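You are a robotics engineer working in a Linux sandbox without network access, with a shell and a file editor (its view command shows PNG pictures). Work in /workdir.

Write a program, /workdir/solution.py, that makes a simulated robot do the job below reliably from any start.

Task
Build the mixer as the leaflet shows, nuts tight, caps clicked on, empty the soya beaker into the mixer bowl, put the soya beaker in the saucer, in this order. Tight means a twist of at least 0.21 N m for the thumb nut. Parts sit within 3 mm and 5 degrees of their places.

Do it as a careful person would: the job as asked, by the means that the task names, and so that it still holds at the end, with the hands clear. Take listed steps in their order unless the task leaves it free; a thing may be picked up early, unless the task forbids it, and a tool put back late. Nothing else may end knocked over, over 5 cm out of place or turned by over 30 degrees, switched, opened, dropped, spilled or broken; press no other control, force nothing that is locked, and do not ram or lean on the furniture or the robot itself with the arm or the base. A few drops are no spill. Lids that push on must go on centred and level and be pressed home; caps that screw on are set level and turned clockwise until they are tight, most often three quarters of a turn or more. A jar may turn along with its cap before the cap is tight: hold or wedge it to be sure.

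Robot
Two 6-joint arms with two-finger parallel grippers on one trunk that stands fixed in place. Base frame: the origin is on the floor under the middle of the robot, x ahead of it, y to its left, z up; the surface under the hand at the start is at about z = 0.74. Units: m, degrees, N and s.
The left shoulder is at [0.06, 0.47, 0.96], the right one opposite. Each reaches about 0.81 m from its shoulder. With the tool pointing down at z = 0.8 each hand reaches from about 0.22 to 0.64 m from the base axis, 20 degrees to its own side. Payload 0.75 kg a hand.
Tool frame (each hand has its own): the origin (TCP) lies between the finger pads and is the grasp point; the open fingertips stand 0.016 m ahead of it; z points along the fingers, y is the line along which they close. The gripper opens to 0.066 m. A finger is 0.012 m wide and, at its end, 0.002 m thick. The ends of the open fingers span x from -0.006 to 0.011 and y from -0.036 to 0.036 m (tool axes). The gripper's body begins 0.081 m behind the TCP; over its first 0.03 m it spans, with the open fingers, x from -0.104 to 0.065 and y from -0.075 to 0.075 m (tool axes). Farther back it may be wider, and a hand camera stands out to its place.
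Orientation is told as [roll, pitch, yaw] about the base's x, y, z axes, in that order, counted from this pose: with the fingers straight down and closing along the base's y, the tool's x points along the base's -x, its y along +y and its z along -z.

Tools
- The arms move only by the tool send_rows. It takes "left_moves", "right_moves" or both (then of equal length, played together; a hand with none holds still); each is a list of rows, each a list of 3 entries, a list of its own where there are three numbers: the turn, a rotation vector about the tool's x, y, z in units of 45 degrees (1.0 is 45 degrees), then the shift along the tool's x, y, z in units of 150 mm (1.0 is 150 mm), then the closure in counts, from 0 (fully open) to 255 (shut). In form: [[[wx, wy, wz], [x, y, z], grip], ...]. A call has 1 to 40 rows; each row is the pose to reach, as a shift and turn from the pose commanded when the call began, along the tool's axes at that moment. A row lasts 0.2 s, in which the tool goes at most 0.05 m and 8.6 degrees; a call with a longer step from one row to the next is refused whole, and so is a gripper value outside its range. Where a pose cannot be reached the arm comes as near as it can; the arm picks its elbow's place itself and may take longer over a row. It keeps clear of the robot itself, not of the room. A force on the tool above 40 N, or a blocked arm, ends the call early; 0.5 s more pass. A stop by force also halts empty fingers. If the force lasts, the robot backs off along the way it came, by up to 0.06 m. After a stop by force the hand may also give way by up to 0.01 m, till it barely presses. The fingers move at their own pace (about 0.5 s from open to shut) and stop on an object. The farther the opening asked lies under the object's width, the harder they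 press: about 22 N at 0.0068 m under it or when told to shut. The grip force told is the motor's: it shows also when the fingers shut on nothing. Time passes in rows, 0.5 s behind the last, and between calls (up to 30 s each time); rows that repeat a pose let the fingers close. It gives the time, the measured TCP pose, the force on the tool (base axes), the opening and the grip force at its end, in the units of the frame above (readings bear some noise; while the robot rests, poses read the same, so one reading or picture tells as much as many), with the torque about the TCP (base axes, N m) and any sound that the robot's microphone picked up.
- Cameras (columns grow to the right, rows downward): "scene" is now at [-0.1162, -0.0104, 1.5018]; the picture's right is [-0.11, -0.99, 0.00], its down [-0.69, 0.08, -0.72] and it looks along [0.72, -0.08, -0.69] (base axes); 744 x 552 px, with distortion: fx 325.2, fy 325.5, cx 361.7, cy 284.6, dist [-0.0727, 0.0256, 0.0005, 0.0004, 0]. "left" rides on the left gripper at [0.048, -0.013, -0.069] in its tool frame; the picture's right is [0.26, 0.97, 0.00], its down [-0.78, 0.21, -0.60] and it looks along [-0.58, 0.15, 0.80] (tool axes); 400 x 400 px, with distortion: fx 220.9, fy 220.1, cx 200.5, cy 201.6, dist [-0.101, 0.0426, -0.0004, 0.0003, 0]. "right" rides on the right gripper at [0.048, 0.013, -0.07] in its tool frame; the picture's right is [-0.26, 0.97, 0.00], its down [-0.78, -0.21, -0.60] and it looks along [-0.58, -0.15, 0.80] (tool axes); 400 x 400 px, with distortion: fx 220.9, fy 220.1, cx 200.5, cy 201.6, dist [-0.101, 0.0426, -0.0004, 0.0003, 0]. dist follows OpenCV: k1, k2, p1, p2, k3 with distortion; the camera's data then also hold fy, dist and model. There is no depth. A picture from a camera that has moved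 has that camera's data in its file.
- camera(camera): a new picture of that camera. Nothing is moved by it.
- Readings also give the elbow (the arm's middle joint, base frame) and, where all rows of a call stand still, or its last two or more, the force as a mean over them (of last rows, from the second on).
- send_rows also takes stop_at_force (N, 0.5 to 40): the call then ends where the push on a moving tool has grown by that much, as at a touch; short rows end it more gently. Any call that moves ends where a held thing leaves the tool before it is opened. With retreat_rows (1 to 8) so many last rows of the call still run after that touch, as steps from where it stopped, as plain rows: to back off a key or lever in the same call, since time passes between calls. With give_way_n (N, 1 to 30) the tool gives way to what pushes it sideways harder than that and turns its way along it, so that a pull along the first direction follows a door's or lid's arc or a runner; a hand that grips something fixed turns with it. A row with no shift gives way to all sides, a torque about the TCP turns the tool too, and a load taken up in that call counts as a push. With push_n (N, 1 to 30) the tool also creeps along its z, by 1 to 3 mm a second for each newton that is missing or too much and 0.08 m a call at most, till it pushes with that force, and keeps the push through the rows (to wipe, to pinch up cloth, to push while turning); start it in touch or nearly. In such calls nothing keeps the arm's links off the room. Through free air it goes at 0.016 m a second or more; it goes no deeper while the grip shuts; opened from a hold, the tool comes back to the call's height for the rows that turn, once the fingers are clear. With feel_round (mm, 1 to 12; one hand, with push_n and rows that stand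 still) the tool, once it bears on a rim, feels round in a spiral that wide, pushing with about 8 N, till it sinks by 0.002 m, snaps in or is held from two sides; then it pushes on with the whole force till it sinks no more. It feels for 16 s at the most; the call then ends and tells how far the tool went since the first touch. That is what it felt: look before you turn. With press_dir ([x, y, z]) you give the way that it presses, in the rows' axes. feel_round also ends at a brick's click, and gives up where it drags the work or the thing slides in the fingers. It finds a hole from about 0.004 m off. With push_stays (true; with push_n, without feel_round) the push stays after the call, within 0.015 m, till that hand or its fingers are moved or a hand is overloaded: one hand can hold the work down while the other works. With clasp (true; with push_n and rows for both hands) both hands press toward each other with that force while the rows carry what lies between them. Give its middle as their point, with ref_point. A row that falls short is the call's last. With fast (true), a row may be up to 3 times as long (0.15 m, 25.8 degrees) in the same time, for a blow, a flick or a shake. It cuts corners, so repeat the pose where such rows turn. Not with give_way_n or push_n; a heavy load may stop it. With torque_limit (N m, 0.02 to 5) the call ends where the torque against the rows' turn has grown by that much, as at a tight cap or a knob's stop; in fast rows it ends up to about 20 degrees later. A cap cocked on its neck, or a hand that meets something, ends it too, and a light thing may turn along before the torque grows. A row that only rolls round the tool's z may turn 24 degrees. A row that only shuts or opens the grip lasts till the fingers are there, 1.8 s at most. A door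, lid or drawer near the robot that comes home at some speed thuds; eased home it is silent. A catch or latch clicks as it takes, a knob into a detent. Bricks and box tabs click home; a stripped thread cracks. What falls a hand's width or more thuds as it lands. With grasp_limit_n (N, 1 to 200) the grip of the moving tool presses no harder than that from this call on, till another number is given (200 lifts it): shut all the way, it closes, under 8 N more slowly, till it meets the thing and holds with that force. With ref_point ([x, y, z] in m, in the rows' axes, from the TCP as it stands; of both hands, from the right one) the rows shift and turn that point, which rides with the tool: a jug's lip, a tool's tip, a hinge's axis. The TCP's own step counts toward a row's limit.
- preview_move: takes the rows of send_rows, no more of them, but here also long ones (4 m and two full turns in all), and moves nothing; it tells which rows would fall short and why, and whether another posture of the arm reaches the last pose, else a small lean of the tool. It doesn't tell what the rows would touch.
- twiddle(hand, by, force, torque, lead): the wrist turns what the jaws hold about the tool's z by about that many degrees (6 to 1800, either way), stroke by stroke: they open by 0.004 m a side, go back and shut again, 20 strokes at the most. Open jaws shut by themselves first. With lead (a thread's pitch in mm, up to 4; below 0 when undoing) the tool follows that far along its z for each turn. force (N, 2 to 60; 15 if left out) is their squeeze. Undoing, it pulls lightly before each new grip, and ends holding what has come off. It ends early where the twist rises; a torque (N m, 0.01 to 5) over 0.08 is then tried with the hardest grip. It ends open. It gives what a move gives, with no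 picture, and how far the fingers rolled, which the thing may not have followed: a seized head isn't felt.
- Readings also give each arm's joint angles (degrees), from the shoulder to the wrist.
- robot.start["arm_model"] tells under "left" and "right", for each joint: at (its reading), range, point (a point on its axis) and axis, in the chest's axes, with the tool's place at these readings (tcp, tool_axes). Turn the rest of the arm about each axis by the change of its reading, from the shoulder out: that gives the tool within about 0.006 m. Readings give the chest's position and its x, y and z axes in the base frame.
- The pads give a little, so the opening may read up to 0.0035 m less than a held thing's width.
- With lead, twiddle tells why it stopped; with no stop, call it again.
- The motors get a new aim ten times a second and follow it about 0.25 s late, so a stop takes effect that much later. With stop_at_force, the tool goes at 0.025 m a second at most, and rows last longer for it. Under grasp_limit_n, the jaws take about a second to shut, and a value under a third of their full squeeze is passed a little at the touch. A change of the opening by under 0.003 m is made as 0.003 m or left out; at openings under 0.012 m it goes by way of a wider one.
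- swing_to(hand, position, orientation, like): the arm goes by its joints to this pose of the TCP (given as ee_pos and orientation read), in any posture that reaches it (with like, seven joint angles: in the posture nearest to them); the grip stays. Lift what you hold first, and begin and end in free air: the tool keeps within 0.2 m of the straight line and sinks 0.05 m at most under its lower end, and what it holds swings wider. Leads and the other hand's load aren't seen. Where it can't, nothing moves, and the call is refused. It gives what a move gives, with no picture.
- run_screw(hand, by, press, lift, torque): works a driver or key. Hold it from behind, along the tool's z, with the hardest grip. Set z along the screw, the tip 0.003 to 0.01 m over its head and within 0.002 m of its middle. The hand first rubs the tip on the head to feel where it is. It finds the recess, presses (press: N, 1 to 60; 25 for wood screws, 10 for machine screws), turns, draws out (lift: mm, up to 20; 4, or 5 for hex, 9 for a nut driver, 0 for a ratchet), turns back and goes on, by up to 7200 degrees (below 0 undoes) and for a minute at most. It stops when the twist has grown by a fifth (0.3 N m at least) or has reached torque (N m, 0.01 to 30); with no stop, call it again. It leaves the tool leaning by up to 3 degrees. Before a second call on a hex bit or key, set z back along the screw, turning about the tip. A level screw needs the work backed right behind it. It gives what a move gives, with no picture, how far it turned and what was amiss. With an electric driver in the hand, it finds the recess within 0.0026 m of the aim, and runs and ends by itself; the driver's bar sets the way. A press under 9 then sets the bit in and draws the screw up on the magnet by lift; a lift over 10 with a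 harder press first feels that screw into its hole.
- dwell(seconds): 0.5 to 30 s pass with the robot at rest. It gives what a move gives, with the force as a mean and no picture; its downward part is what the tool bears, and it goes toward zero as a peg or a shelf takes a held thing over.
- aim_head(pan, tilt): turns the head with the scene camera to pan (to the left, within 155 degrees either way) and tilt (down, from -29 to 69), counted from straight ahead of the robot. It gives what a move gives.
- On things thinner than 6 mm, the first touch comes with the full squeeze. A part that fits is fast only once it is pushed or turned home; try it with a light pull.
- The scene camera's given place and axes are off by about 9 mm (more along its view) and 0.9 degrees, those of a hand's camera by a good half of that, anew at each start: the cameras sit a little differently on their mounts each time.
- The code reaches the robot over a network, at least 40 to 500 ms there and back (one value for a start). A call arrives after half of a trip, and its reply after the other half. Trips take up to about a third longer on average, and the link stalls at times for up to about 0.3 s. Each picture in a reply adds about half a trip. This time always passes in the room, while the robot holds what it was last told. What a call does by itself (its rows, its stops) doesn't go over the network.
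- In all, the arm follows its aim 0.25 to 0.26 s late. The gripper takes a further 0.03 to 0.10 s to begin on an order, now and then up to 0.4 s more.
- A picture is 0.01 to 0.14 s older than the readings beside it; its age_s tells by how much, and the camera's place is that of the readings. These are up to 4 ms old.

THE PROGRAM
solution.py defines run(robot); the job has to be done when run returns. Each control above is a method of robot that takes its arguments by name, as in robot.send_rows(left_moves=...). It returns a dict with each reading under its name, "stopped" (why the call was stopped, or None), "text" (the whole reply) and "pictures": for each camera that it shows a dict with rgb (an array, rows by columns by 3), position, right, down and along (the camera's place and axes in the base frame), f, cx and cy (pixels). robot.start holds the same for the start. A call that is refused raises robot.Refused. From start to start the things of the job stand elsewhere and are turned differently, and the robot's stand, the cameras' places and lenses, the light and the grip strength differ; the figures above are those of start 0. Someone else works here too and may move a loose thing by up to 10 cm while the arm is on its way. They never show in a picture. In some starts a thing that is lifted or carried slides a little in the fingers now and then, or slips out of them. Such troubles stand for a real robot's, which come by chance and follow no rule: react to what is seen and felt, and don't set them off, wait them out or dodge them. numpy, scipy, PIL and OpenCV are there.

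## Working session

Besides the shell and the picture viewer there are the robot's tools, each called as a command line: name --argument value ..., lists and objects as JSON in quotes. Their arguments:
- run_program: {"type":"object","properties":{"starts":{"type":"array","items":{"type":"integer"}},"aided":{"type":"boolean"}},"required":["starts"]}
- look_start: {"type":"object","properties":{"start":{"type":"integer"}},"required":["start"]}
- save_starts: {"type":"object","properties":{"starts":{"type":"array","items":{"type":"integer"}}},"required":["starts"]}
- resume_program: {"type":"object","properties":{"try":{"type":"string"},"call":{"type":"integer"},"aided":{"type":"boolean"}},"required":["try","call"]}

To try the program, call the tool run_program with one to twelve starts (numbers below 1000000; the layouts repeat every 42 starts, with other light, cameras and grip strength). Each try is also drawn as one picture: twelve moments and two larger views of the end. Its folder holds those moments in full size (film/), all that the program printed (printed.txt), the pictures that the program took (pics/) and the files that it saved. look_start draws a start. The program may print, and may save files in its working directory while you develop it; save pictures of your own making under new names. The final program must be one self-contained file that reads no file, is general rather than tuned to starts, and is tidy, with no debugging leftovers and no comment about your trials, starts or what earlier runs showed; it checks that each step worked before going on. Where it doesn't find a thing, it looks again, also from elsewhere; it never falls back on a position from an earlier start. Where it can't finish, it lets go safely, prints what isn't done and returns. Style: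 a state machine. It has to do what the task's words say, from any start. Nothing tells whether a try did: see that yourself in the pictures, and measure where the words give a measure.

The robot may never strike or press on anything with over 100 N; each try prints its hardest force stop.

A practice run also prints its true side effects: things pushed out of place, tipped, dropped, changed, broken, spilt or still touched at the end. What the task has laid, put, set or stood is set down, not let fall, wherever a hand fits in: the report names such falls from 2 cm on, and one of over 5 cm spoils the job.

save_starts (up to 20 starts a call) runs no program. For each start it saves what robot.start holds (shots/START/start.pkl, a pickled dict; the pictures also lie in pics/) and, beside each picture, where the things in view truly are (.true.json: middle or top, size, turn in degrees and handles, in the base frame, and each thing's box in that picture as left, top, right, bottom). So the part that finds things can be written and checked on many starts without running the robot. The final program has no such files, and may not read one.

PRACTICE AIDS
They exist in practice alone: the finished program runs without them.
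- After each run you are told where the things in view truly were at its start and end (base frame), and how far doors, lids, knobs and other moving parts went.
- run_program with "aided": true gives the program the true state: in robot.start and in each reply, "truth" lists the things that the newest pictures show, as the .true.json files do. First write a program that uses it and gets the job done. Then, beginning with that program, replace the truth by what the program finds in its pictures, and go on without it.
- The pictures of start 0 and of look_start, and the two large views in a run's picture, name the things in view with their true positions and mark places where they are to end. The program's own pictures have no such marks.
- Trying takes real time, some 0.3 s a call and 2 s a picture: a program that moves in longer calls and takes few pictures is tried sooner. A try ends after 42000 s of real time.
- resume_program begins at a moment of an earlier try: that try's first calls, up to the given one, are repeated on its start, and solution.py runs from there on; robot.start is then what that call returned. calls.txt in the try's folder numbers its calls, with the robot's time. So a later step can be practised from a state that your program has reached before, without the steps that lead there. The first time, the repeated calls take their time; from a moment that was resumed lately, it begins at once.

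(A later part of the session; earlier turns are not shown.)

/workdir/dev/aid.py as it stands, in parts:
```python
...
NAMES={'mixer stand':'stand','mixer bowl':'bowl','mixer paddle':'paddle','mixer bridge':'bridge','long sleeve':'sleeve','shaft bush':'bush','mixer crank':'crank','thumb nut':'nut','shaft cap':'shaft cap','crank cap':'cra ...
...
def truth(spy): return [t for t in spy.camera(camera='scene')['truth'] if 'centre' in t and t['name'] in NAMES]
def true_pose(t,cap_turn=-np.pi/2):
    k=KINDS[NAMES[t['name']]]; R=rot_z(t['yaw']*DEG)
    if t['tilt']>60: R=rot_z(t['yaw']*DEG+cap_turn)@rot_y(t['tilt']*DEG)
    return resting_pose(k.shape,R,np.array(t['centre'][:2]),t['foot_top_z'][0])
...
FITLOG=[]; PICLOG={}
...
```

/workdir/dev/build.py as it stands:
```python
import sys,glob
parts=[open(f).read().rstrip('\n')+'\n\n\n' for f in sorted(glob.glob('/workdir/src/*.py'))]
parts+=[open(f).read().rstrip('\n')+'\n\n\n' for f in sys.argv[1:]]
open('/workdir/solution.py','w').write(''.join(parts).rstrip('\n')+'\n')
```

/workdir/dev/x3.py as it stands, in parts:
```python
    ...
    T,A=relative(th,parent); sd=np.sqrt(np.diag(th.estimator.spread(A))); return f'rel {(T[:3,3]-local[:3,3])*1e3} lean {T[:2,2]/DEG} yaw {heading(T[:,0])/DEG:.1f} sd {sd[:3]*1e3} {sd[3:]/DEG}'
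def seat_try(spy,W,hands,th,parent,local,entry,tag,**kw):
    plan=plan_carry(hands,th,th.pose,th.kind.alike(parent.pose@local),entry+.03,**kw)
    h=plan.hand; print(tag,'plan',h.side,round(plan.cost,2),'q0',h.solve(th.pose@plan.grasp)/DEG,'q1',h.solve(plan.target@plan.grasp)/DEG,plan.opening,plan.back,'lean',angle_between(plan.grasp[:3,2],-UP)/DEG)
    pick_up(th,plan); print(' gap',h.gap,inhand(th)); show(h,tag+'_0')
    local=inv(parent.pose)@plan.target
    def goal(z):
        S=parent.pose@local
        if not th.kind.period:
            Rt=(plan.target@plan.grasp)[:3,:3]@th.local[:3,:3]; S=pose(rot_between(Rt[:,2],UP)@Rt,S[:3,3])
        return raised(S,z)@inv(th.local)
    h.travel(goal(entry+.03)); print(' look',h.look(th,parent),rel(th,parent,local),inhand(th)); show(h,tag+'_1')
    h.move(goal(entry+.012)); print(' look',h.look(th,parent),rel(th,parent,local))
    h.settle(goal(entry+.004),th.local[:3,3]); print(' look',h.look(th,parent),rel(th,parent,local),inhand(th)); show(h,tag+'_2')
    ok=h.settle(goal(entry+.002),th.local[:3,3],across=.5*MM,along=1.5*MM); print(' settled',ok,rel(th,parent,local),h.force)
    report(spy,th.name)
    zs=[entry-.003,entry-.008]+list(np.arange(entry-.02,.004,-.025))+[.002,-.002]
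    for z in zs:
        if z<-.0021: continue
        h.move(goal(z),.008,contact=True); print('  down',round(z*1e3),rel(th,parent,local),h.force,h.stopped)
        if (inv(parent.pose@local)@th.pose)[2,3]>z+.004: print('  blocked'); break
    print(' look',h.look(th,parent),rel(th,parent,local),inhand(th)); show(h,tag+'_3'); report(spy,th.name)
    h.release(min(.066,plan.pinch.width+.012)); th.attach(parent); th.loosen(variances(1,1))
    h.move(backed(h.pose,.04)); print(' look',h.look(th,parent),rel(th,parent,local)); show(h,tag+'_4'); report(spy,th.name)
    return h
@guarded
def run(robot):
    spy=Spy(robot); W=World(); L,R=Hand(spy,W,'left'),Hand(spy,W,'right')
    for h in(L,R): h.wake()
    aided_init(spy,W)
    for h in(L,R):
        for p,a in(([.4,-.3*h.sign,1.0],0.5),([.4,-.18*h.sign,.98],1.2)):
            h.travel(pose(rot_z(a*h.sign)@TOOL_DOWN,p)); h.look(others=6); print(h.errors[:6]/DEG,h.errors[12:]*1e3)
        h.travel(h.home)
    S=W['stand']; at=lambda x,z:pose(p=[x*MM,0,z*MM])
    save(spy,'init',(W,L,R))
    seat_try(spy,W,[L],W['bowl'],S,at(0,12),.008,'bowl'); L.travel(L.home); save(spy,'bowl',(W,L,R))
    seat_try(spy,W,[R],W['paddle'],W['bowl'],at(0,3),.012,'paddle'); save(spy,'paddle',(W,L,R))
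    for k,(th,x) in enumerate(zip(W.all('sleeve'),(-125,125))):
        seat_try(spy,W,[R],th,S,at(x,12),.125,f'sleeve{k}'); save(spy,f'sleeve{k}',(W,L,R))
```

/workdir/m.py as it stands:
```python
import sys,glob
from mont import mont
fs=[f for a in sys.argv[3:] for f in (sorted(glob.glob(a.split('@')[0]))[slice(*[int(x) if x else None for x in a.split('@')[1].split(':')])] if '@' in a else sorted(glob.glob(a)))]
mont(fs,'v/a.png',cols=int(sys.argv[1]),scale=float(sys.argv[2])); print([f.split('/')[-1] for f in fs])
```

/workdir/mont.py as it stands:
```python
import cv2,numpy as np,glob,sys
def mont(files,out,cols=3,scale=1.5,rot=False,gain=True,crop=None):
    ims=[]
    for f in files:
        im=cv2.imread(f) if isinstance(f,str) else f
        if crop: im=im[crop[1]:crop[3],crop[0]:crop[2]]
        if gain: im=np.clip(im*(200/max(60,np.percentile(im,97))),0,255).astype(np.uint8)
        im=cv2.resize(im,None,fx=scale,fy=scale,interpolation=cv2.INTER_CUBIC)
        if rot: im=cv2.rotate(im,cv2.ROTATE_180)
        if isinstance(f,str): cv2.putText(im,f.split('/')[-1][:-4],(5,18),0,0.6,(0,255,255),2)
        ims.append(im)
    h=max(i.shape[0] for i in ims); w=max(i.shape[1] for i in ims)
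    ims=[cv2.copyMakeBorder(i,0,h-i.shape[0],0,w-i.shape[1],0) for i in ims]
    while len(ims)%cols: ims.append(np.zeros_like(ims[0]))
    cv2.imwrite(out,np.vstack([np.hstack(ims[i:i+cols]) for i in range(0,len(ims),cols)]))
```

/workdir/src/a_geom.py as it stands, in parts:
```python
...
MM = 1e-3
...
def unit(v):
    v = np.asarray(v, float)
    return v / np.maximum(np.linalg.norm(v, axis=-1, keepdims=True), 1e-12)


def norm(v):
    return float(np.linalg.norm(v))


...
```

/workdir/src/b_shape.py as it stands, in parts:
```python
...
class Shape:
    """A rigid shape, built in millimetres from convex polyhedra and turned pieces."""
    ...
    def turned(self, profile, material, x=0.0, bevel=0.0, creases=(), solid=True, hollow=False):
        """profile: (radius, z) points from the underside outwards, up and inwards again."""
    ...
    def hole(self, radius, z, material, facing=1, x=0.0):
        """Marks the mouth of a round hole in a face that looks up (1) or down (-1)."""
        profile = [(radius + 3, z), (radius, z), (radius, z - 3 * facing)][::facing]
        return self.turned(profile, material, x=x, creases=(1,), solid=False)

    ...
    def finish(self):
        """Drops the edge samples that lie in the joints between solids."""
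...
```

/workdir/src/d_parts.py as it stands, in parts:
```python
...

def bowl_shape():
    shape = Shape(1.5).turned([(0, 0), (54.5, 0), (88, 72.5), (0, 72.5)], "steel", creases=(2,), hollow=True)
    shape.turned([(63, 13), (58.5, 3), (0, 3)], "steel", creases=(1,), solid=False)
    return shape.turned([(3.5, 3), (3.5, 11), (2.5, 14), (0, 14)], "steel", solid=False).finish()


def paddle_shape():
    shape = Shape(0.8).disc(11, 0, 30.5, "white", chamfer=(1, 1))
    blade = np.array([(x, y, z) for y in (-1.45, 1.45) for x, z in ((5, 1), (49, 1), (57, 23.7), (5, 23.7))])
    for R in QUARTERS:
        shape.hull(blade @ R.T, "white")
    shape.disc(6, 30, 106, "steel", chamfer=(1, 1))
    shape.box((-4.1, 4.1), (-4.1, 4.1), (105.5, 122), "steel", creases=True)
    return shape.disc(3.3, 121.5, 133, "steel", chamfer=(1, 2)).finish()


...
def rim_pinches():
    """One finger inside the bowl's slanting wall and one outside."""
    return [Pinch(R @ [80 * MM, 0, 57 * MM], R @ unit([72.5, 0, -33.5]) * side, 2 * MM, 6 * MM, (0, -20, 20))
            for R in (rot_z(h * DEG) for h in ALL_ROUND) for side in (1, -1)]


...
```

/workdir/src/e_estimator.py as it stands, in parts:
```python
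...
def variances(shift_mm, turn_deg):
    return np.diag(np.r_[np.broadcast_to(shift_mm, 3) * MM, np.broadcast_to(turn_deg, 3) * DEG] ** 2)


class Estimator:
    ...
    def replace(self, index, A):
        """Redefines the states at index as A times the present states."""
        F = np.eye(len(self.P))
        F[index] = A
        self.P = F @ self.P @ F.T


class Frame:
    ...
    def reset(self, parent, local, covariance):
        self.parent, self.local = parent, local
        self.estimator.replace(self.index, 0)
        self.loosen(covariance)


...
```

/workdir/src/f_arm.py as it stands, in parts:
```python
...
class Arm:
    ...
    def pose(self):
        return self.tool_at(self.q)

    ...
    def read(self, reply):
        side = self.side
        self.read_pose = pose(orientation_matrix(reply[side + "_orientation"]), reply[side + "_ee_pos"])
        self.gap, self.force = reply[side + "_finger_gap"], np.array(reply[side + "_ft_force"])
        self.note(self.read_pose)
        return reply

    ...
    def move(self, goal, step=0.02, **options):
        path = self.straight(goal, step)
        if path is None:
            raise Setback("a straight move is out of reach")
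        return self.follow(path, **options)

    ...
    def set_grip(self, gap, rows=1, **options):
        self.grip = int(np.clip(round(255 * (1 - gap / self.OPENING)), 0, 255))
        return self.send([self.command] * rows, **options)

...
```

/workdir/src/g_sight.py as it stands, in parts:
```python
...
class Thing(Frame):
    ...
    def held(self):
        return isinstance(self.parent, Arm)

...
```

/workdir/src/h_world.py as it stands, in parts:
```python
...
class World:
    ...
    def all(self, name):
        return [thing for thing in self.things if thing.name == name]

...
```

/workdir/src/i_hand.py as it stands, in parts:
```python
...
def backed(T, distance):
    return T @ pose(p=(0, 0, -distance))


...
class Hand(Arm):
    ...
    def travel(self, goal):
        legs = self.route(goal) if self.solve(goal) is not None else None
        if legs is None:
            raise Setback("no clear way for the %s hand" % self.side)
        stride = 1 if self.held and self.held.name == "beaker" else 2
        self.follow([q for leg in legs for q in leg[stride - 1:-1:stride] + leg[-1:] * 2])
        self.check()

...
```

View /workdir/v/a.png

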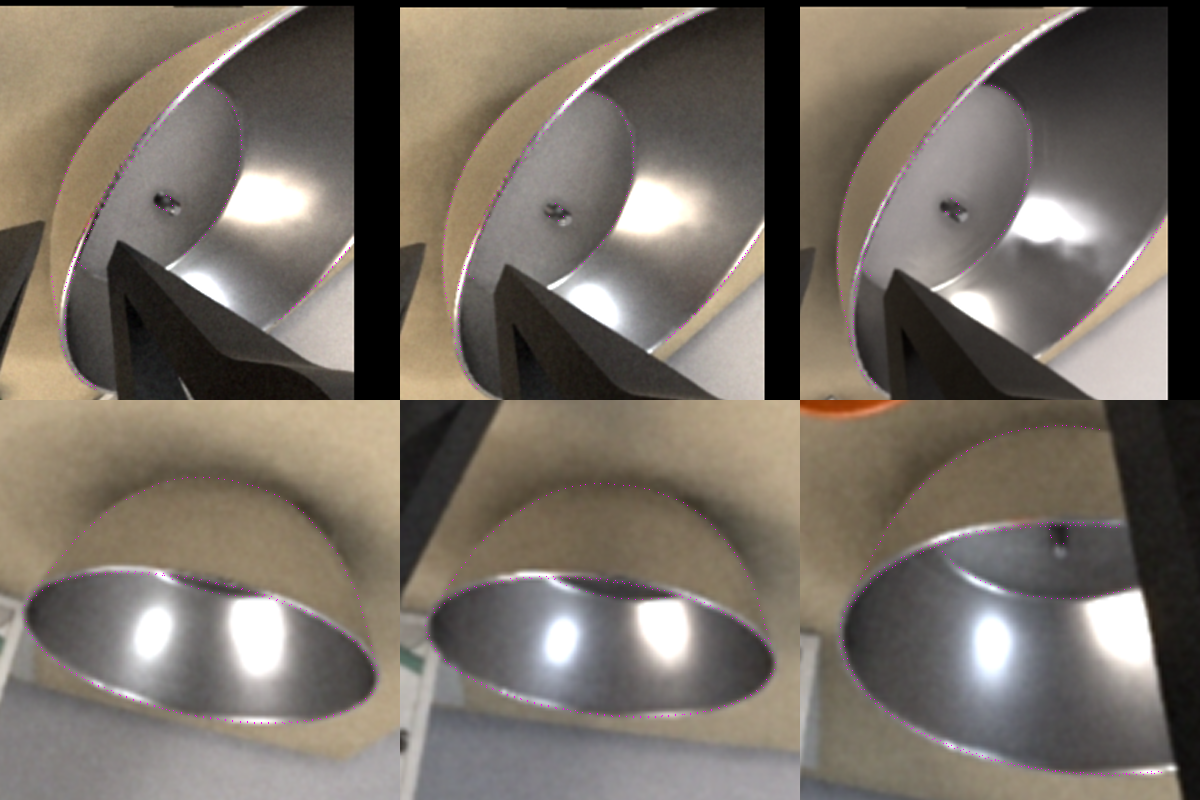

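```bash
cd /workdir && python - <<'E'
s=open('src/d_parts.py').read()
old=s[s.index("def bowl_shape"):s.index("def paddle_shape")]
new='''def bowl_shape():
    wall = [(0, 0), (55.5, 0), (69, 18), (77.7, 36), (83.2, 54), (88, 72.5), (0, 72.5)]
    shape = Shape(1.5).turned(wall, "steel", creases=(5,), hollow=True).hole(86.4, 72.5, "steel")
    shape.turned([(66, 16), (58.5, 6), (0, 6)], "steel", creases=(1,), solid=False)
    return shape.turned([(3.6, 6), (3.6, 16), (2.6, 20), (0, 20)], "steel", solid=False).finish()


'''
s=s.replace(old,new)
s=s.replace("R @ [80 * MM, 0, 57 * MM], R @ unit([72.5, 0, -33.5]) * side, 2 * MM, 6 * MM, (0, -20, 20))","R @ [83 * MM, 0, 57 * MM], R @ unit([18.5, 0, -5]) * side, 2 * MM, 6 * MM, (0, -20, 20))")
open('src/d_parts.py','w').write(s)
E
sed -i "s/W\['bowl'\],at(0,3),.012/W['bowl'],at(0,6),.015/" dev/x3.py; python dev/build.py dev/aid.py dev/x3.py
```

```text
(no output)
```

run_program --starts '[1,8]' --aided true

```text
start 1: the program ran to its end; ended at 96 s after 73 calls; force stops 0; side effects: none; picture: runs/020_start1/film.png
truly, at the start (base frame, m): mixer stand middle [0.44, -0.045, 0.808], turned -90.0 degrees; mixer bowl middle [0.573, 0.257, 0.776], turned 89.0 degrees; mixer paddle middle [0.53, -0.303, 0.807], turned 82.0 degrees; mixer bridge middle [0.264, -0.048, 0.745], turned -90.0 degrees; long sleeve middle [0.319, -0.241, 0.795], turned -94.0 degrees; long sleeve middle [0.314, -0.301, 0.795], turned -94.0 degrees; shaft bush middle [0.443, -0.451, 0.75], turned 144.0 degrees; mixer crank middle [0.286, -0.558, 0.757], turned 137.0 degrees; thumb nut middle [0.316, -0.392, 0.755], turned -27.0 degrees; thumb nut middle [0.531, -0.506, 0.747], turned 65.0 degrees; shaft cap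 middle [0.329, -0.099, 0.748], turned 1.0 degrees; crank cap middle [0.416, -0.391, 0.751], turned 17.0 degrees; soya beaker middle [0.316, 0.16, 0.783], turned 166.0 degrees; saucer top [0.297, 0.333, 0.744], turned 33.0 degrees; saucer middle [0.297, 0.333, 0.746], turned 33.0 degrees; peg board middle [0.285, -0.314, 0.753], turned -94.0 degrees
truly, at the end (base frame, m): mixer stand middle [0.44, -0.045, 0.808], turned -90.0 degrees; mixer bowl middle [0.441, -0.047, 0.79], turned 42.0 degrees; mixer paddle middle [0.488, -0.253, 0.807], turned 82.0 degrees; mixer bridge middle [0.264, -0.048, 0.745], turned -90.0 degrees; long sleeve middle [0.319, -0.241, 0.795], turned -94.0 degrees; long sleeve middle [0.314, -0.301, 0.795], turned -94.0 degrees; shaft bush middle [0.443, -0.451, 0.75], turned 144.0 degrees; mixer crank middle [0.286, -0.558, 0.757], turned 137.0 degrees; thumb nut middle [0.316, -0.392, 0.755], turned -27.0 degrees; thumb nut middle [0.531, -0.506, 0.747], turned 65.0 degrees; shaft cap middle [0.329, -0.099, 0.748], turned 1.0 degrees; crank cap middle [0.416, -0.391, 0.751], turned 17.0 degrees; soya beaker middle [0.316, 0.16, 0.783], turned 166.0 degrees; saucer top [0.297, 0.333, 0.744], turned 33.0 degrees; peg board middle [0.285, -0.314, 0.753], turned -94.0 degrees; leaflet middle [0.762, -0.081, 0.873], turned -88.0 degrees
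4  3.81  3.36] [10.19  2.1   0.37]
[ 0.75  0.19 -0.42 -0.37  3.92  3.15] [9.23 0.57 0.39]
[-0.32 -0.05  0.12  2.51 -0.96 -1.31] [-2.41 -5.41 -0.15]
[-0.11 -0.29  0.36  2.66 -0.98 -1.25] [-0.56 -6.92 -0.21]
## checkpoint init call 29 t 38
bowl plan left 0.09 q0 [-36.82  37.04  87.19  18.17  47.04  10.52] q1 [-64.47  46.78  66.06  13.69  53.92  32.15] 0.022 0.04 lean 15.12411203636262
 gap 0.0026 in hand p [ 2.14 65.25 83.39] axis [ -0.05  14.95 -55.32] sd [4.05 2.07 2.27] [1.5 2.5 1.5]
 look True rel [ 0.88 -7.83 37.43] lean [0.74 0.88] yaw 134.2 sd [0.29 0.29 0.42] [0.13 0.13 1.96] in hand p [-1.33 60.16 85.22] axis [ -0.08  16.48 -54.88] sd [0.25 0.24 0.25] [0.13 0.58 1.87]
 look True rel [-4.72  1.41 17.95] lean [0.61 0.17] yaw 134.5 sd [0.26 0.22 0.38] [0.11 0.11 1.95]
 look True rel [ 0.48 -0.38 11.62] lean [ 0.29 -0.  ] yaw 133.7 sd [0.24 0.2  0.36] [0.11 0.1  1.92] in hand p [-1.45 59.88 84.96] axis [ -0.13  16.41 -54.9 ] sd [0.22 0.19 0.19] [0.11 0.56 1.84]
 settled False rel [ 1.5   0.09 12.83] lean [ 0.18 -0.36] yaw 133.7 sd [0.34 0.3  0.44] [0.11 0.11 1.92] [-1.7  3.5 -1.3]
   TRUE mixer bowl [4. 0.] z [23. 96.] tilt 0 yaw 131
  down 5 rel [ 2.27 -0.21  5.32] lean [-0.09 -0.21] yaw 133.7 sd [0.38 0.33 0.46] [0.11 0.11 1.92] [ 0.8 -2.4  2.1] None
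  down 0 rel [ 1.96 -0.04  3.02] lean [-0.39 -0.28] yaw 134.0 sd [0.4  0.35 0.48] [0.11 0.12 1.92] [-0.6 -3.1  9.5] None
  down 2 rel [ 1.04 -0.2   3.33] lean [-0.3  -0.29] yaw 133.8 sd [0.42 0.36 0.49] [0.11 0.12 1.92] [ 4.7 -8.1 -3.4] None
  down -2 rel [2.59 0.32 3.19] lean [-0.64 -0.43] yaw 133.8 sd [0.43 0.37 0.5 ] [0.11 0.12 1.92] [-8.6 14.7  5.5] None
  blocked
 look True rel [2.44 0.02 3.95] lean [-0.8  -1.26] yaw 133.8 sd [0.28 0.26 0.39] [0.13 0.14 2.4 ] in hand p [-1.11 60.87 84.01] axis [  0.02  15.57 -55.14] sd [0.25 0.24 0.25] [0.13 0.67 2.3 ]
   TRUE mixer bowl [4. 1.] z [13. 90.] tilt 1 yaw 132
 look False rel [ 0.58 -0.47  3.39] lean [-0.26 -0.22] yaw 133.8 sd [0.35 0.35 0.42] [0.13 0.12 2.59]
   TRUE mixer bowl [2. 1.] z [14. 86.] tilt 0 yaw 132
## checkpoint bowl call 69 t 88
paddle plan right 0.13 q0 [ 26.39  38.15  77.38 -18.99  67.31 -77.78] q1 [  53.91   47.88   55.24  -17.79   73.17 -104.68] 0.032 0.06 lean 15.022358358953866
    ~~~~~~~^^^^^^^^^
  File "solution.py", line 1451, in pick_up
    confirm()
    ~~~~~~~^^
  File "solution.py", line 1445, in confirm
    raise Setback("the %s is not where it was seen" % thing.name)
<run_path>.Setback: the paddle is not where it was seen

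start 8: the program ran to its end; ended at 58 s after 42 calls; force stops 0; side effects: none; picture: runs/020_start8/film.png
truly, at the start (base frame, m): mixer stand middle [0.454, -0.064, 0.808], turned 79.0 degrees; mixer bowl middle [0.534, 0.247, 0.776], turned 163.0 degrees; mixer paddle middle [0.581, -0.298, 0.807], turned 180.0 degrees; mixer bridge middle [0.268, -0.053, 0.745], turned -93.0 degrees; long sleeve middle [0.294, -0.269, 0.795], turned -90.0 degrees; long sleeve middle [0.294, -0.329, 0.795], turned -90.0 degrees; shaft bush middle [0.549, -0.433, 0.75], turned 96.0 degrees; mixer crank middle [0.469, -0.507, 0.757], turned 73.0 degrees; thumb nut middle [0.364, -0.298, 0.747], turned -62.0 degrees; thumb nut middle [0.439, -0.266, 0.747], turned -115.0 degrees; shaft cap middle [0.373, -0.352, 0.748], turned 172.0 degrees; crank cap middle [0.486, -0.367, 0.751], turned 171.0 degrees; soya beaker middle [0.375, 0.152, 0.783], turned -86.0 degrees; saucer top [0.32, 0.267, 0.744], turned 160.0 degrees; saucer middle [0.32, 0.267, 0.746], turned 160.0 degrees; peg board middle [0.266, -0.344, 0.753], turned -90.0 degrees
truly, at the end (base frame, m): mixer stand middle [0.454, -0.064, 0.808], turned 79.0 degrees; mixer bowl middle [0.455, -0.063, 0.79], turned 120.0 degrees; mixer paddle middle [0.581, -0.298, 0.807], turned 180.0 degrees; mixer bridge middle [0.268, -0.053, 0.745], turned -93.0 degrees; long sleeve middle [0.294, -0.269, 0.795], turned -90.0 degrees; long sleeve middle [0.294, -0.329, 0.795], turned -90.0 degrees; shaft bush middle [0.549, -0.433, 0.75], turned 96.0 degrees; mixer crank middle [0.469, -0.507, 0.757], turned 73.0 degrees; thumb nut middle [0.364, -0.298, 0.747], turned -62.0 degrees; thumb nut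 middle [0.439, -0.266, 0.747], turned -115.0 degrees; shaft cap middle [0.373, -0.352, 0.748], turned 172.0 degrees; crank cap middle [0.486, -0.367, 0.751], turned 171.0 degrees; soya beaker middle [0.375, 0.152, 0.783], turned -86.0 degrees; saucer top [0.32, 0.267, 0.744], turned 160.0 degrees; saucer middle [0.32, 0.267, 0.746], turned 160.0 degrees; peg board middle [0.266, -0.344, 0.753], turned -90.0 degrees
[ 0.81 -0.32 -0.36 -1.98  0.24 -0.89] [0.41 2.44 0.3 ]
[ 0.54  0.13 -0.74 -1.68  0.22 -1.41] [-1.98  2.83  0.5 ]
[-1.48 -0.17 -0.19  4.46  0.52  2.5 ] [ 1.85 -4.38  0.19]
[-1.58 -0.12 -0.1   4.5   0.16  2.17] [ 0.1  -4.79  0.23]
## checkpoint init call 29 t 38
bowl plan left 0.1 q0 [-39.69  34.22  93.03  20.28  48.66  12.56] q1 [-60.87  49.9   60.53  11.68  57.69  52.77] 0.022 0.04 lean 15.124071849477964
 gap 0.0036 in hand p [ 5.44 62.77 84.63] axis [ -0.15  15.33 -55.21] sd [0.24 0.27 0.3 ] [0.15 0.27 0.83]
   !! stopped stopped in row 22 (left hand): the held thing left the tool; the commanded pose is now the measured one
    ~~~~~~~~^^^^^^^^^^^^^^^^^
  File "solution.py", line 1339, in travel
    self.check()
    ~~~~~~~~~~^^
  File "solution.py", line 1347, in check
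    raise Setback("the %s slipped out of the fingers" % thing.name)
<run_path>.Setback: the bowl slipped out of the fingers
```

```bash
cd /workdir && ls runs/020_start8 runs/020_start8/film | tr '\n' ' '; tail -12 runs/020_start8/calls.txt; python m.py 3 0.55 'runs/020_start8/film/*@8:12' runs/020_start8/bowl_0.png runs/020_start1/bowl_2.png
```

```text
runs/020_start8: bowl_0.png calls.txt ck_init.pkl film film.png fits.pkl pics printed.txt solution.py  runs/020_start8/film: 00_0s.png 01_6s.png 02_11s.png 03_15s.png 04_22s.png 05_29s.png 06_29s.png 07_38s.png 08_43s.png 09_48s.png 10_58s.png 11_58s.png 31 43.0 s send_rows
32 43.0 s camera
33 44.5 s send_rows
34 44.6 s camera
35 45.9 s send_rows
36 47.3 s send_rows
37 48.4 s send_rows
38 49.6 s send_rows
39 50.8 s send_rows
40 52.3 s send_rows
41 52.4 s camera
42 57.9 s send_rows
['08_43s.png', '09_48s.png', '10_58s.png', '11_58s.png', 'bowl_0.png', 'bowl_2.png']
```

View /workdir/v/a.png

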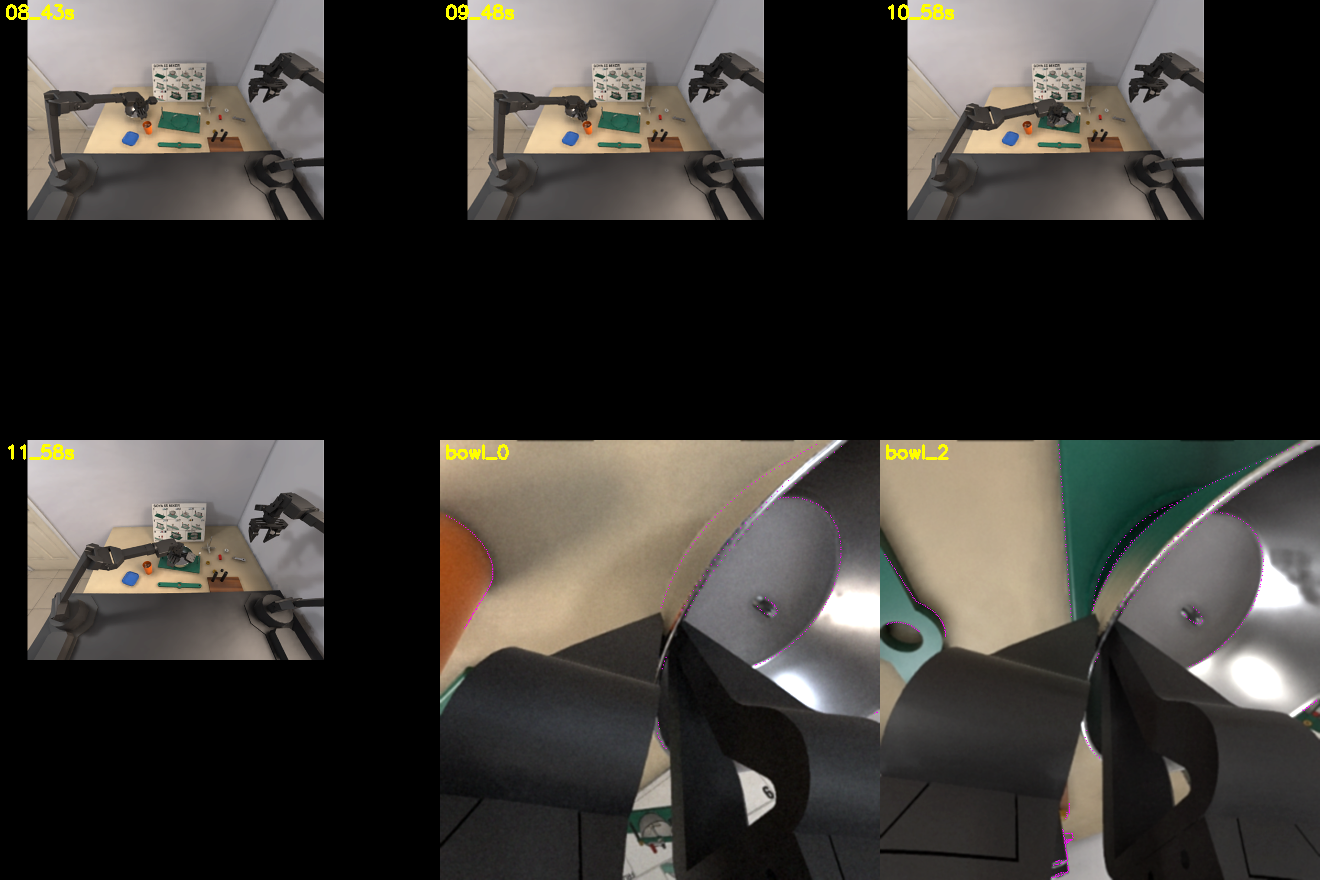

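```bash
cd /workdir && cat >> dev/aid.py <<'E'
SERVO=[]
_follow=Arm.follow; _send=Arm.send
def follow(self,path,rest=1,contact=False,**o):
    e=dict(side=self.side,q0=self.q.copy(),c0=self.command.copy(),s0=self.sense.copy(),path=np.array(path),held=self.held and self.held.name,contact=contact,opt=o)
    self._e=e; r=_follow(self,path,rest,contact,**o); self._e=None
    e.update(q1=self.q.copy(),c2=self.command.copy(),s1=self.sense.copy(),stopped=self.stopped,t=r['t'],f=self.force); SERVO.append(e); return r
def send(self,commands,**o):
    if getattr(self,'_e',None): self._e['cmds']=np.array(commands)
    return _send(self,commands,**o)
Arm.follow=follow; Arm.send=send
def dump_log(): pickle.dump((FITLOG,PICLOG),open('fits.pkl','wb')); pickle.dump(SERVO,open('servo.pkl','wb'))
def refind(spy,W):
    TR=truth(spy)
    for th in W.things:
        if not th.known and th.name!='leaflet':
            c=[t for t in TR if NAMES[t['name']]==th.name]
            c.sort(key=lambda t:-min([norm(o.middle-t['centre']) for o in W.all(th.name) if o.known]+[9]))
            if c: th.reset(W.estimator,true_pose(c[0]),variances([1.5,1.5,.2],[.05,.05,1])); th.known=True; print('refound',th.name)
E
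python - <<'E'
s=open('dev/x3.py').read()
s=s.replace("def seat_try(spy,","def seat_once(spy,")
s=s.replace("@guarded",'''def seat_try(spy,W,hands,th,parent,local,*a,**k):
    for _ in range(3):
        try: return seat_once(spy,W,hands,th,parent,local,*a,**k)
        except Setback as e:
            print('SETBACK',e); h=hands[0]
            if h.held: raise
            h.set_grip(.04); h.move(backed(h.pose,.04)); h.travel(h.home); refind(spy,W)
            if norm((parent.pose@local)[:3,3]-th.pose[:3,3])<.005: return
@guarded''')
open('dev/x3.py','w').write(s)
E
python dev/build.py dev/aid.py dev/x3.py
```

```text
(no output)
```

run_program --starts '[1,7]' --aided true

```text
start 1: the program ran to its end; ended at 209 s after 171 calls; force stops 0; side effects: none; picture: runs/021_start1/film.png
truly, at the start (base frame, m): mixer stand middle [0.44, -0.045, 0.808], turned -90.0 degrees; mixer bowl middle [0.573, 0.257, 0.776], turned 89.0 degrees; mixer paddle middle [0.53, -0.303, 0.807], turned 82.0 degrees; mixer bridge middle [0.264, -0.048, 0.745], turned -90.0 degrees; long sleeve middle [0.319, -0.241, 0.795], turned -94.0 degrees; long sleeve middle [0.314, -0.301, 0.795], turned -94.0 degrees; shaft bush middle [0.443, -0.451, 0.75], turned 144.0 degrees; mixer crank middle [0.286, -0.558, 0.757], turned 137.0 degrees; thumb nut middle [0.316, -0.392, 0.755], turned -27.0 degrees; thumb nut middle [0.531, -0.506, 0.747], turned 65.0 degrees; shaft cap middle [0.329, -0.099, 0.748], turned 1.0 degrees; crank cap middle [0.416, -0.391, 0.751], turned 17.0 degrees; soya beaker middle [0.316, 0.16, 0.783], turned 166.0 degrees; saucer top [0.297, 0.333, 0.744], turned 33.0 degrees; saucer middle [0.297, 0.333, 0.746], turned 33.0 degrees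; peg board middle [0.285, -0.314, 0.753], turned -94.0 degrees
truly, at the end (base frame, m): mixer stand middle [0.44, -0.045, 0.808], turned -90.0 degrees; mixer bowl middle [0.441, -0.047, 0.79], turned 41.0 degrees; mixer paddle middle [0.44, -0.047, 0.825], turned 144.0 degrees; mixer bridge middle [0.264, -0.048, 0.745], turned -90.0 degrees; long sleeve middle [0.44, 0.079, 0.801], turned -19.0 degrees; long sleeve middle [0.463, -0.045, 0.788], turned -16.0 degrees; shaft bush middle [0.443, -0.451, 0.75], turned 144.0 degrees; mixer crank middle [0.286, -0.558, 0.757], turned 137.0 degrees; thumb nut middle [0.316, -0.392, 0.755], turned -27.0 degrees; thumb nut middle [0.531, -0.506, 0.747], turned 65.0 degrees; shaft cap middle [0.329, -0.099, 0.748], turned 1.0 degrees; crank cap middle [0.416, -0.391, 0.751], turned 17.0 degrees; soya beaker middle [0.316, 0.16, 0.783], turned 166.0 degrees; saucer top [0.297, 0.333, 0.744], turned 33.0 degrees; peg board middle [0.285, -0.314, 0.753], turned -94.0 degrees; saucer middle [0.297, 0.333, 0.746], turned 33.0 degrees
 sd [0.55 0.45 0.54] [0.13 0.24 1.5 ] [ 8.7 19.2  0.6] None
  down 105 rel [  1.39   1.72 109.17] lean [-0.19 -0.14] yaw 44.3 sd [0.57 0.47 0.57] [0.13 0.25 1.5 ] [ 7.3 15.5  0.3] None
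  blocked
 look True rel [ -0.51  -0.97 109.13] lean [-0.57  1.7 ] yaw 44.4 sd [0.58 0.4  0.5 ] [0.19 0.33 2.05] in hand p [-55.9    2.29  54.28] axis [ 41.8   -1.46 -39.17] sd [0.31 0.51 0.41] [1.51 0.2  1.42]
   TRUE long sleeve [-126.    1.] z [119. 215.] tilt 2 yaw 44
   TRUE long sleeve [ 256. -126.] z [  8. 103.] tilt 0 yaw -4
 look False rel [ -0.44  -0.91 109.09] lean [-0.56  1.71] yaw 44.4 sd [1.15 1.07 1.12] [1.02 1.05 2.28]
   TRUE long sleeve [-124.    0.] z [ 14. 109.] tilt 0 yaw 71
   TRUE long sleeve [ 256. -126.] z [  8. 103.] tilt 0 yaw -4
## checkpoint sleeve0 call 142 t 174
sleeve1 plan right 0.0 q0 [ 34.83   9.14 127.65  -2.57  43.87 -34.9 ] q1 [ 39.35  35.83  81.44  -2.55  63.4  -34.31] 0.0396 0.06 lean 0.004300790912619259
 gap 0.0177 in hand p [ 2.23  0.73 79.35] axis [ -0.09  -0.49 -57.3 ] sd [0.29 0.2  0.32] [0.11 0.2  1.5 ]
 look True rel [  0.28   4.14 153.78] lean [-0.41 -0.09] yaw -0.8 sd [0.28 0.25 0.4 ] [0.11 0.14 1.5 ] in hand p [ 2.3   0.67 79.45] axis [ -0.16  -0.44 -57.3 ] sd [0.22 0.16 0.25] [0.09 0.15 1.49]
 look True rel [ -1.8   -0.27 136.74] lean [0.28 0.04] yaw 0.4 sd [0.25 0.23 0.35] [0.09 0.13 1.5 ]
 look True rel [ -1.53   0.98 130.18] lean [ 0.32 -0.36] yaw -0.2 sd [0.23 0.22 0.32] [0.09 0.12 1.5 ] in hand p [ 2.28  0.61 79.45] axis [ -0.15  -0.38 -57.3 ] sd [0.17 0.13 0.19] [0.07 0.12 1.49]
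 settled True rel [ -0.07  -0.2  127.25] lean [0.03 0.17] yaw -0.2 sd [0.28 0.27 0.35] [0.09 0.12 1.5 ] [-7.  -5.1 -1. ]
   TRUE long sleeve [-124.    0.] z [ 14. 109.] tilt 0 yaw 71
   TRUE long sleeve [123.   1.] z [138. 233.] tilt 0 yaw 6
  down 122 rel [ -2.02   1.52 126.32] lean [ 0.25 -0.41] yaw -0.2 sd [0.3  0.3  0.36] [0.09 0.12 1.5 ] [ 2.6  1.7 11.8] None
  blocked
 look True rel [ -1.99   2.42 126.44] lean [-0.97  0.05] yaw -0.3 sd [0.31 0.28 0.42] [0.14 0.2  2.05] in hand p [ 3.68  0.76 79.43] axis [ -1.49  -0.56 -57.28] sd [0.29 0.2  0.34] [0.13 0.22 2.05]
   TRUE long sleeve [-124.    0.] z [ 14. 109.] tilt 0 yaw 71
   TRUE long sleeve [122.   2.] z [137. 232.] tilt 1 yaw 6
 look False rel [ -2.02   2.4  126.4 ] lean [-0.96  0.05] yaw -0.3 sd [1.05 1.04 1.08] [1.01 1.02 2.28]
   TRUE long sleeve [-124.    0.] z [ 14. 109.] tilt 0 yaw 71
   TRUE long sleeve [ 0. 23.] z [20. 76.] tilt 108 yaw 74
## checkpoint sleeve1 call 171 t 208

start 7: the program ran to its end; ended at 169 s after 115 calls; force stops 0; side effects: none; picture: runs/021_start7/film.png
truly, at the start (base frame, m): mixer stand middle [0.466, -0.061, 0.808], turned -105.0 degrees; mixer bowl middle [0.518, 0.274, 0.776], turned 114.0 degrees; mixer paddle middle [0.557, -0.354, 0.807], turned -164.0 degrees; mixer bridge middle [0.25, -0.07, 0.745], turned -96.0 degrees; long sleeve middle [0.338, -0.285, 0.795], turned -90.0 degrees; long sleeve middle [0.338, -0.345, 0.795], turned -90.0 degrees; shaft bush middle [0.433, -0.272, 0.75], turned -142.0 degrees; mixer crank middle [0.461, -0.524, 0.757], turned 121.0 degrees; thumb nut middle [0.315, -0.159, 0.747], turned -47.0 degrees; thumb nut middle [0.302, -0.499, 0.747], turned 52.0 degrees; shaft cap middle [0.366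, -0.534, 0.748], turned -38.0 degrees; crank cap middle [0.427, -0.396, 0.751], turned 150.0 degrees; soya beaker middle [0.3, 0.169, 0.783], turned 101.0 degrees; saucer top [0.322, 0.311, 0.744], turned -89.0 degrees; saucer middle [0.322, 0.311, 0.746], turned -89.0 degrees; peg board middle [0.31, -0.36, 0.753], turned -90.0 degrees
truly, at the end (base frame, m): mixer stand middle [0.466, -0.061, 0.808], turned -105.0 degrees; mixer bowl middle [0.467, -0.062, 0.79], turned 116.0 degrees; mixer paddle middle [0.467, -0.062, 0.825], turned -151.0 degrees; mixer bridge middle [0.25, -0.07, 0.745], turned -96.0 degrees; long sleeve middle [0.338, -0.285, 0.795], turned -90.0 degrees; long sleeve middle [0.338, -0.345, 0.795], turned -90.0 degrees; shaft bush middle [0.433, -0.272, 0.75], turned -142.0 degrees; mixer crank middle [0.461, -0.524, 0.757], turned 121.0 degrees; thumb nut middle [0.315, -0.159, 0.747], turned -47.0 degrees; thumb nut middle [0.302, -0.499, 0.747], turned 52.0 degrees; shaft cap middle [0.366, -0.534, 0.748], turned -38.0 degrees; crank cap middle [0.427, -0.396, 0.751], turned 150.0 degrees; soya beaker middle [0.3, 0.169, 0.783], turned 101.0 degrees; saucer top [0.322, 0.311, 0.744], turned -89.0 degrees; leaflet middle [0.752, -0.063, 0.873], turned -92.0 degrees; saucer middle [0.322, 0.311, 0.746], turned -89.0 degrees
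.67  46.25  58.29  13.61  69.11 111.19] 0.032 0.04 lean 14.996133591424023
SETBACK the paddle is not where it was seen
refound paddle
paddle plan right 0.12 q0 [13.35 30.49 91.34 17.23 57.41 88.71] q1 [ 40.67  46.25  58.32  13.67  69.09 111.14] 0.032 0.04 lean 14.999999999999995
 gap 0.0109 in hand p [-19.7   -1.48  97.34] axis [ 13.73   0.91 -55.62] sd [0.21 0.22 0.32] [0.09 0.12 0.13]
 look True rel [-0.54  0.7  44.68] lean [ 0.12 -0.49] yaw 89.6 sd [0.19 0.19 0.25] [0.17 0.16 2.98] in hand p [-19.69  -1.33  97.45] axis [ 13.71   0.79 -55.63] sd [0.17 0.17 0.24] [0.08 0.09 0.1 ]
 look True rel [-3.25 -2.27 30.32] lean [0.27 0.55] yaw 89.9 sd [0.2  0.23 0.2 ] [0.15 0.15 2.98]
 look True rel [-1.24 -0.25 13.79] lean [-0.52 -0.1 ] yaw 89.3 sd [0.14 0.15 0.18] [0.14 0.14 2.97] in hand p [-19.71  -1.18  97.52] axis [ 13.7    0.66 -55.63] sd [0.15 0.14 0.2 ] [0.07 0.08 0.09]
 settled False rel [ 0.36  0.89 14.3 ] lean [-0.9  -0.14] yaw 89.9 sd [0.3  0.3  0.31] [0.15 0.14 2.97] [ 2.3  1.7 -1.9]
   TRUE mixer paddle [1.67 1.48] z [ 31. 167.] tilt 1 yaw -46
  down 12 rel [ 1.1  -2.43 13.74] lean [-0.21  0.59] yaw 89.5 sd [0.36 0.35 0.34] [0.15 0.14 2.97] [1.4 0.2 1.6] None
  down 7 rel [-0.57  1.78  5.71] lean [-0.05 -0.04] yaw 89.6 sd [0.38 0.38 0.36] [0.15 0.15 2.97] [3.5 3.6 2.9] None
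  down 2 rel [0.77 0.61 1.62] lean [-0.22  0.1 ] yaw 89.8 sd [0.38 0.4  0.38] [0.16 0.15 2.97] [-7.3 -7.6 -0.3] None
  down -2 rel [ 0.75 -0.4   0.11] lean [-0.22  0.1 ] yaw 89.9 sd [0.4  0.42 0.39] [0.16 0.15 2.97] [-12.   -9.8   3. ] None
 look True rel [ 0.07 -0.41 -0.08] lean [-0.25  0.16] yaw 89.9 sd [0.14 0.12 0.16] [0.13 0.13 2.97] in hand p [-19.82  -1.14  97.5 ] axis [ 13.84   0.63 -55.6 ] sd [0.14 0.14 0.19] [0.07 0.08 0.09]
   TRUE mixer paddle [0.71 1.22] z [ 18. 152.] tilt 1 yaw -46
 look True rel [-0.73  1.12  0.23] lean [ 0.19 -0.52] yaw 89.8 sd [0.23 0.22 0.7 ] [0.15 0.15 2.96]
   TRUE mixer paddle [0.71 1.22] z [ 18. 151.] tilt 0 yaw -46
## checkpoint paddle call 115 t 168
  File "solution.py", line 1586, in seat_try
    try: return seat_once(spy,W,hands,th,parent,local,*a,**k)
                ~~~~~~~~~^^^^^^^^^^^^^^^^^^^^^^^^^^^^^^^^^^^^
  File "solution.py", line 1562, in seat_once
    h=plan.hand; print(tag,'plan',h.side,round(plan.cost,2),'q0',h.solve(th.pose@plan.grasp)/DEG,'q1',h.solve(plan.target@plan.grasp)/DEG,plan.opening,plan.back,'lean',angle_between(plan.grasp[:3,2],-UP)/DEG)
      ^^^^^^^^^
AttributeError: 'NoneType' object has no attribute 'hand'
```

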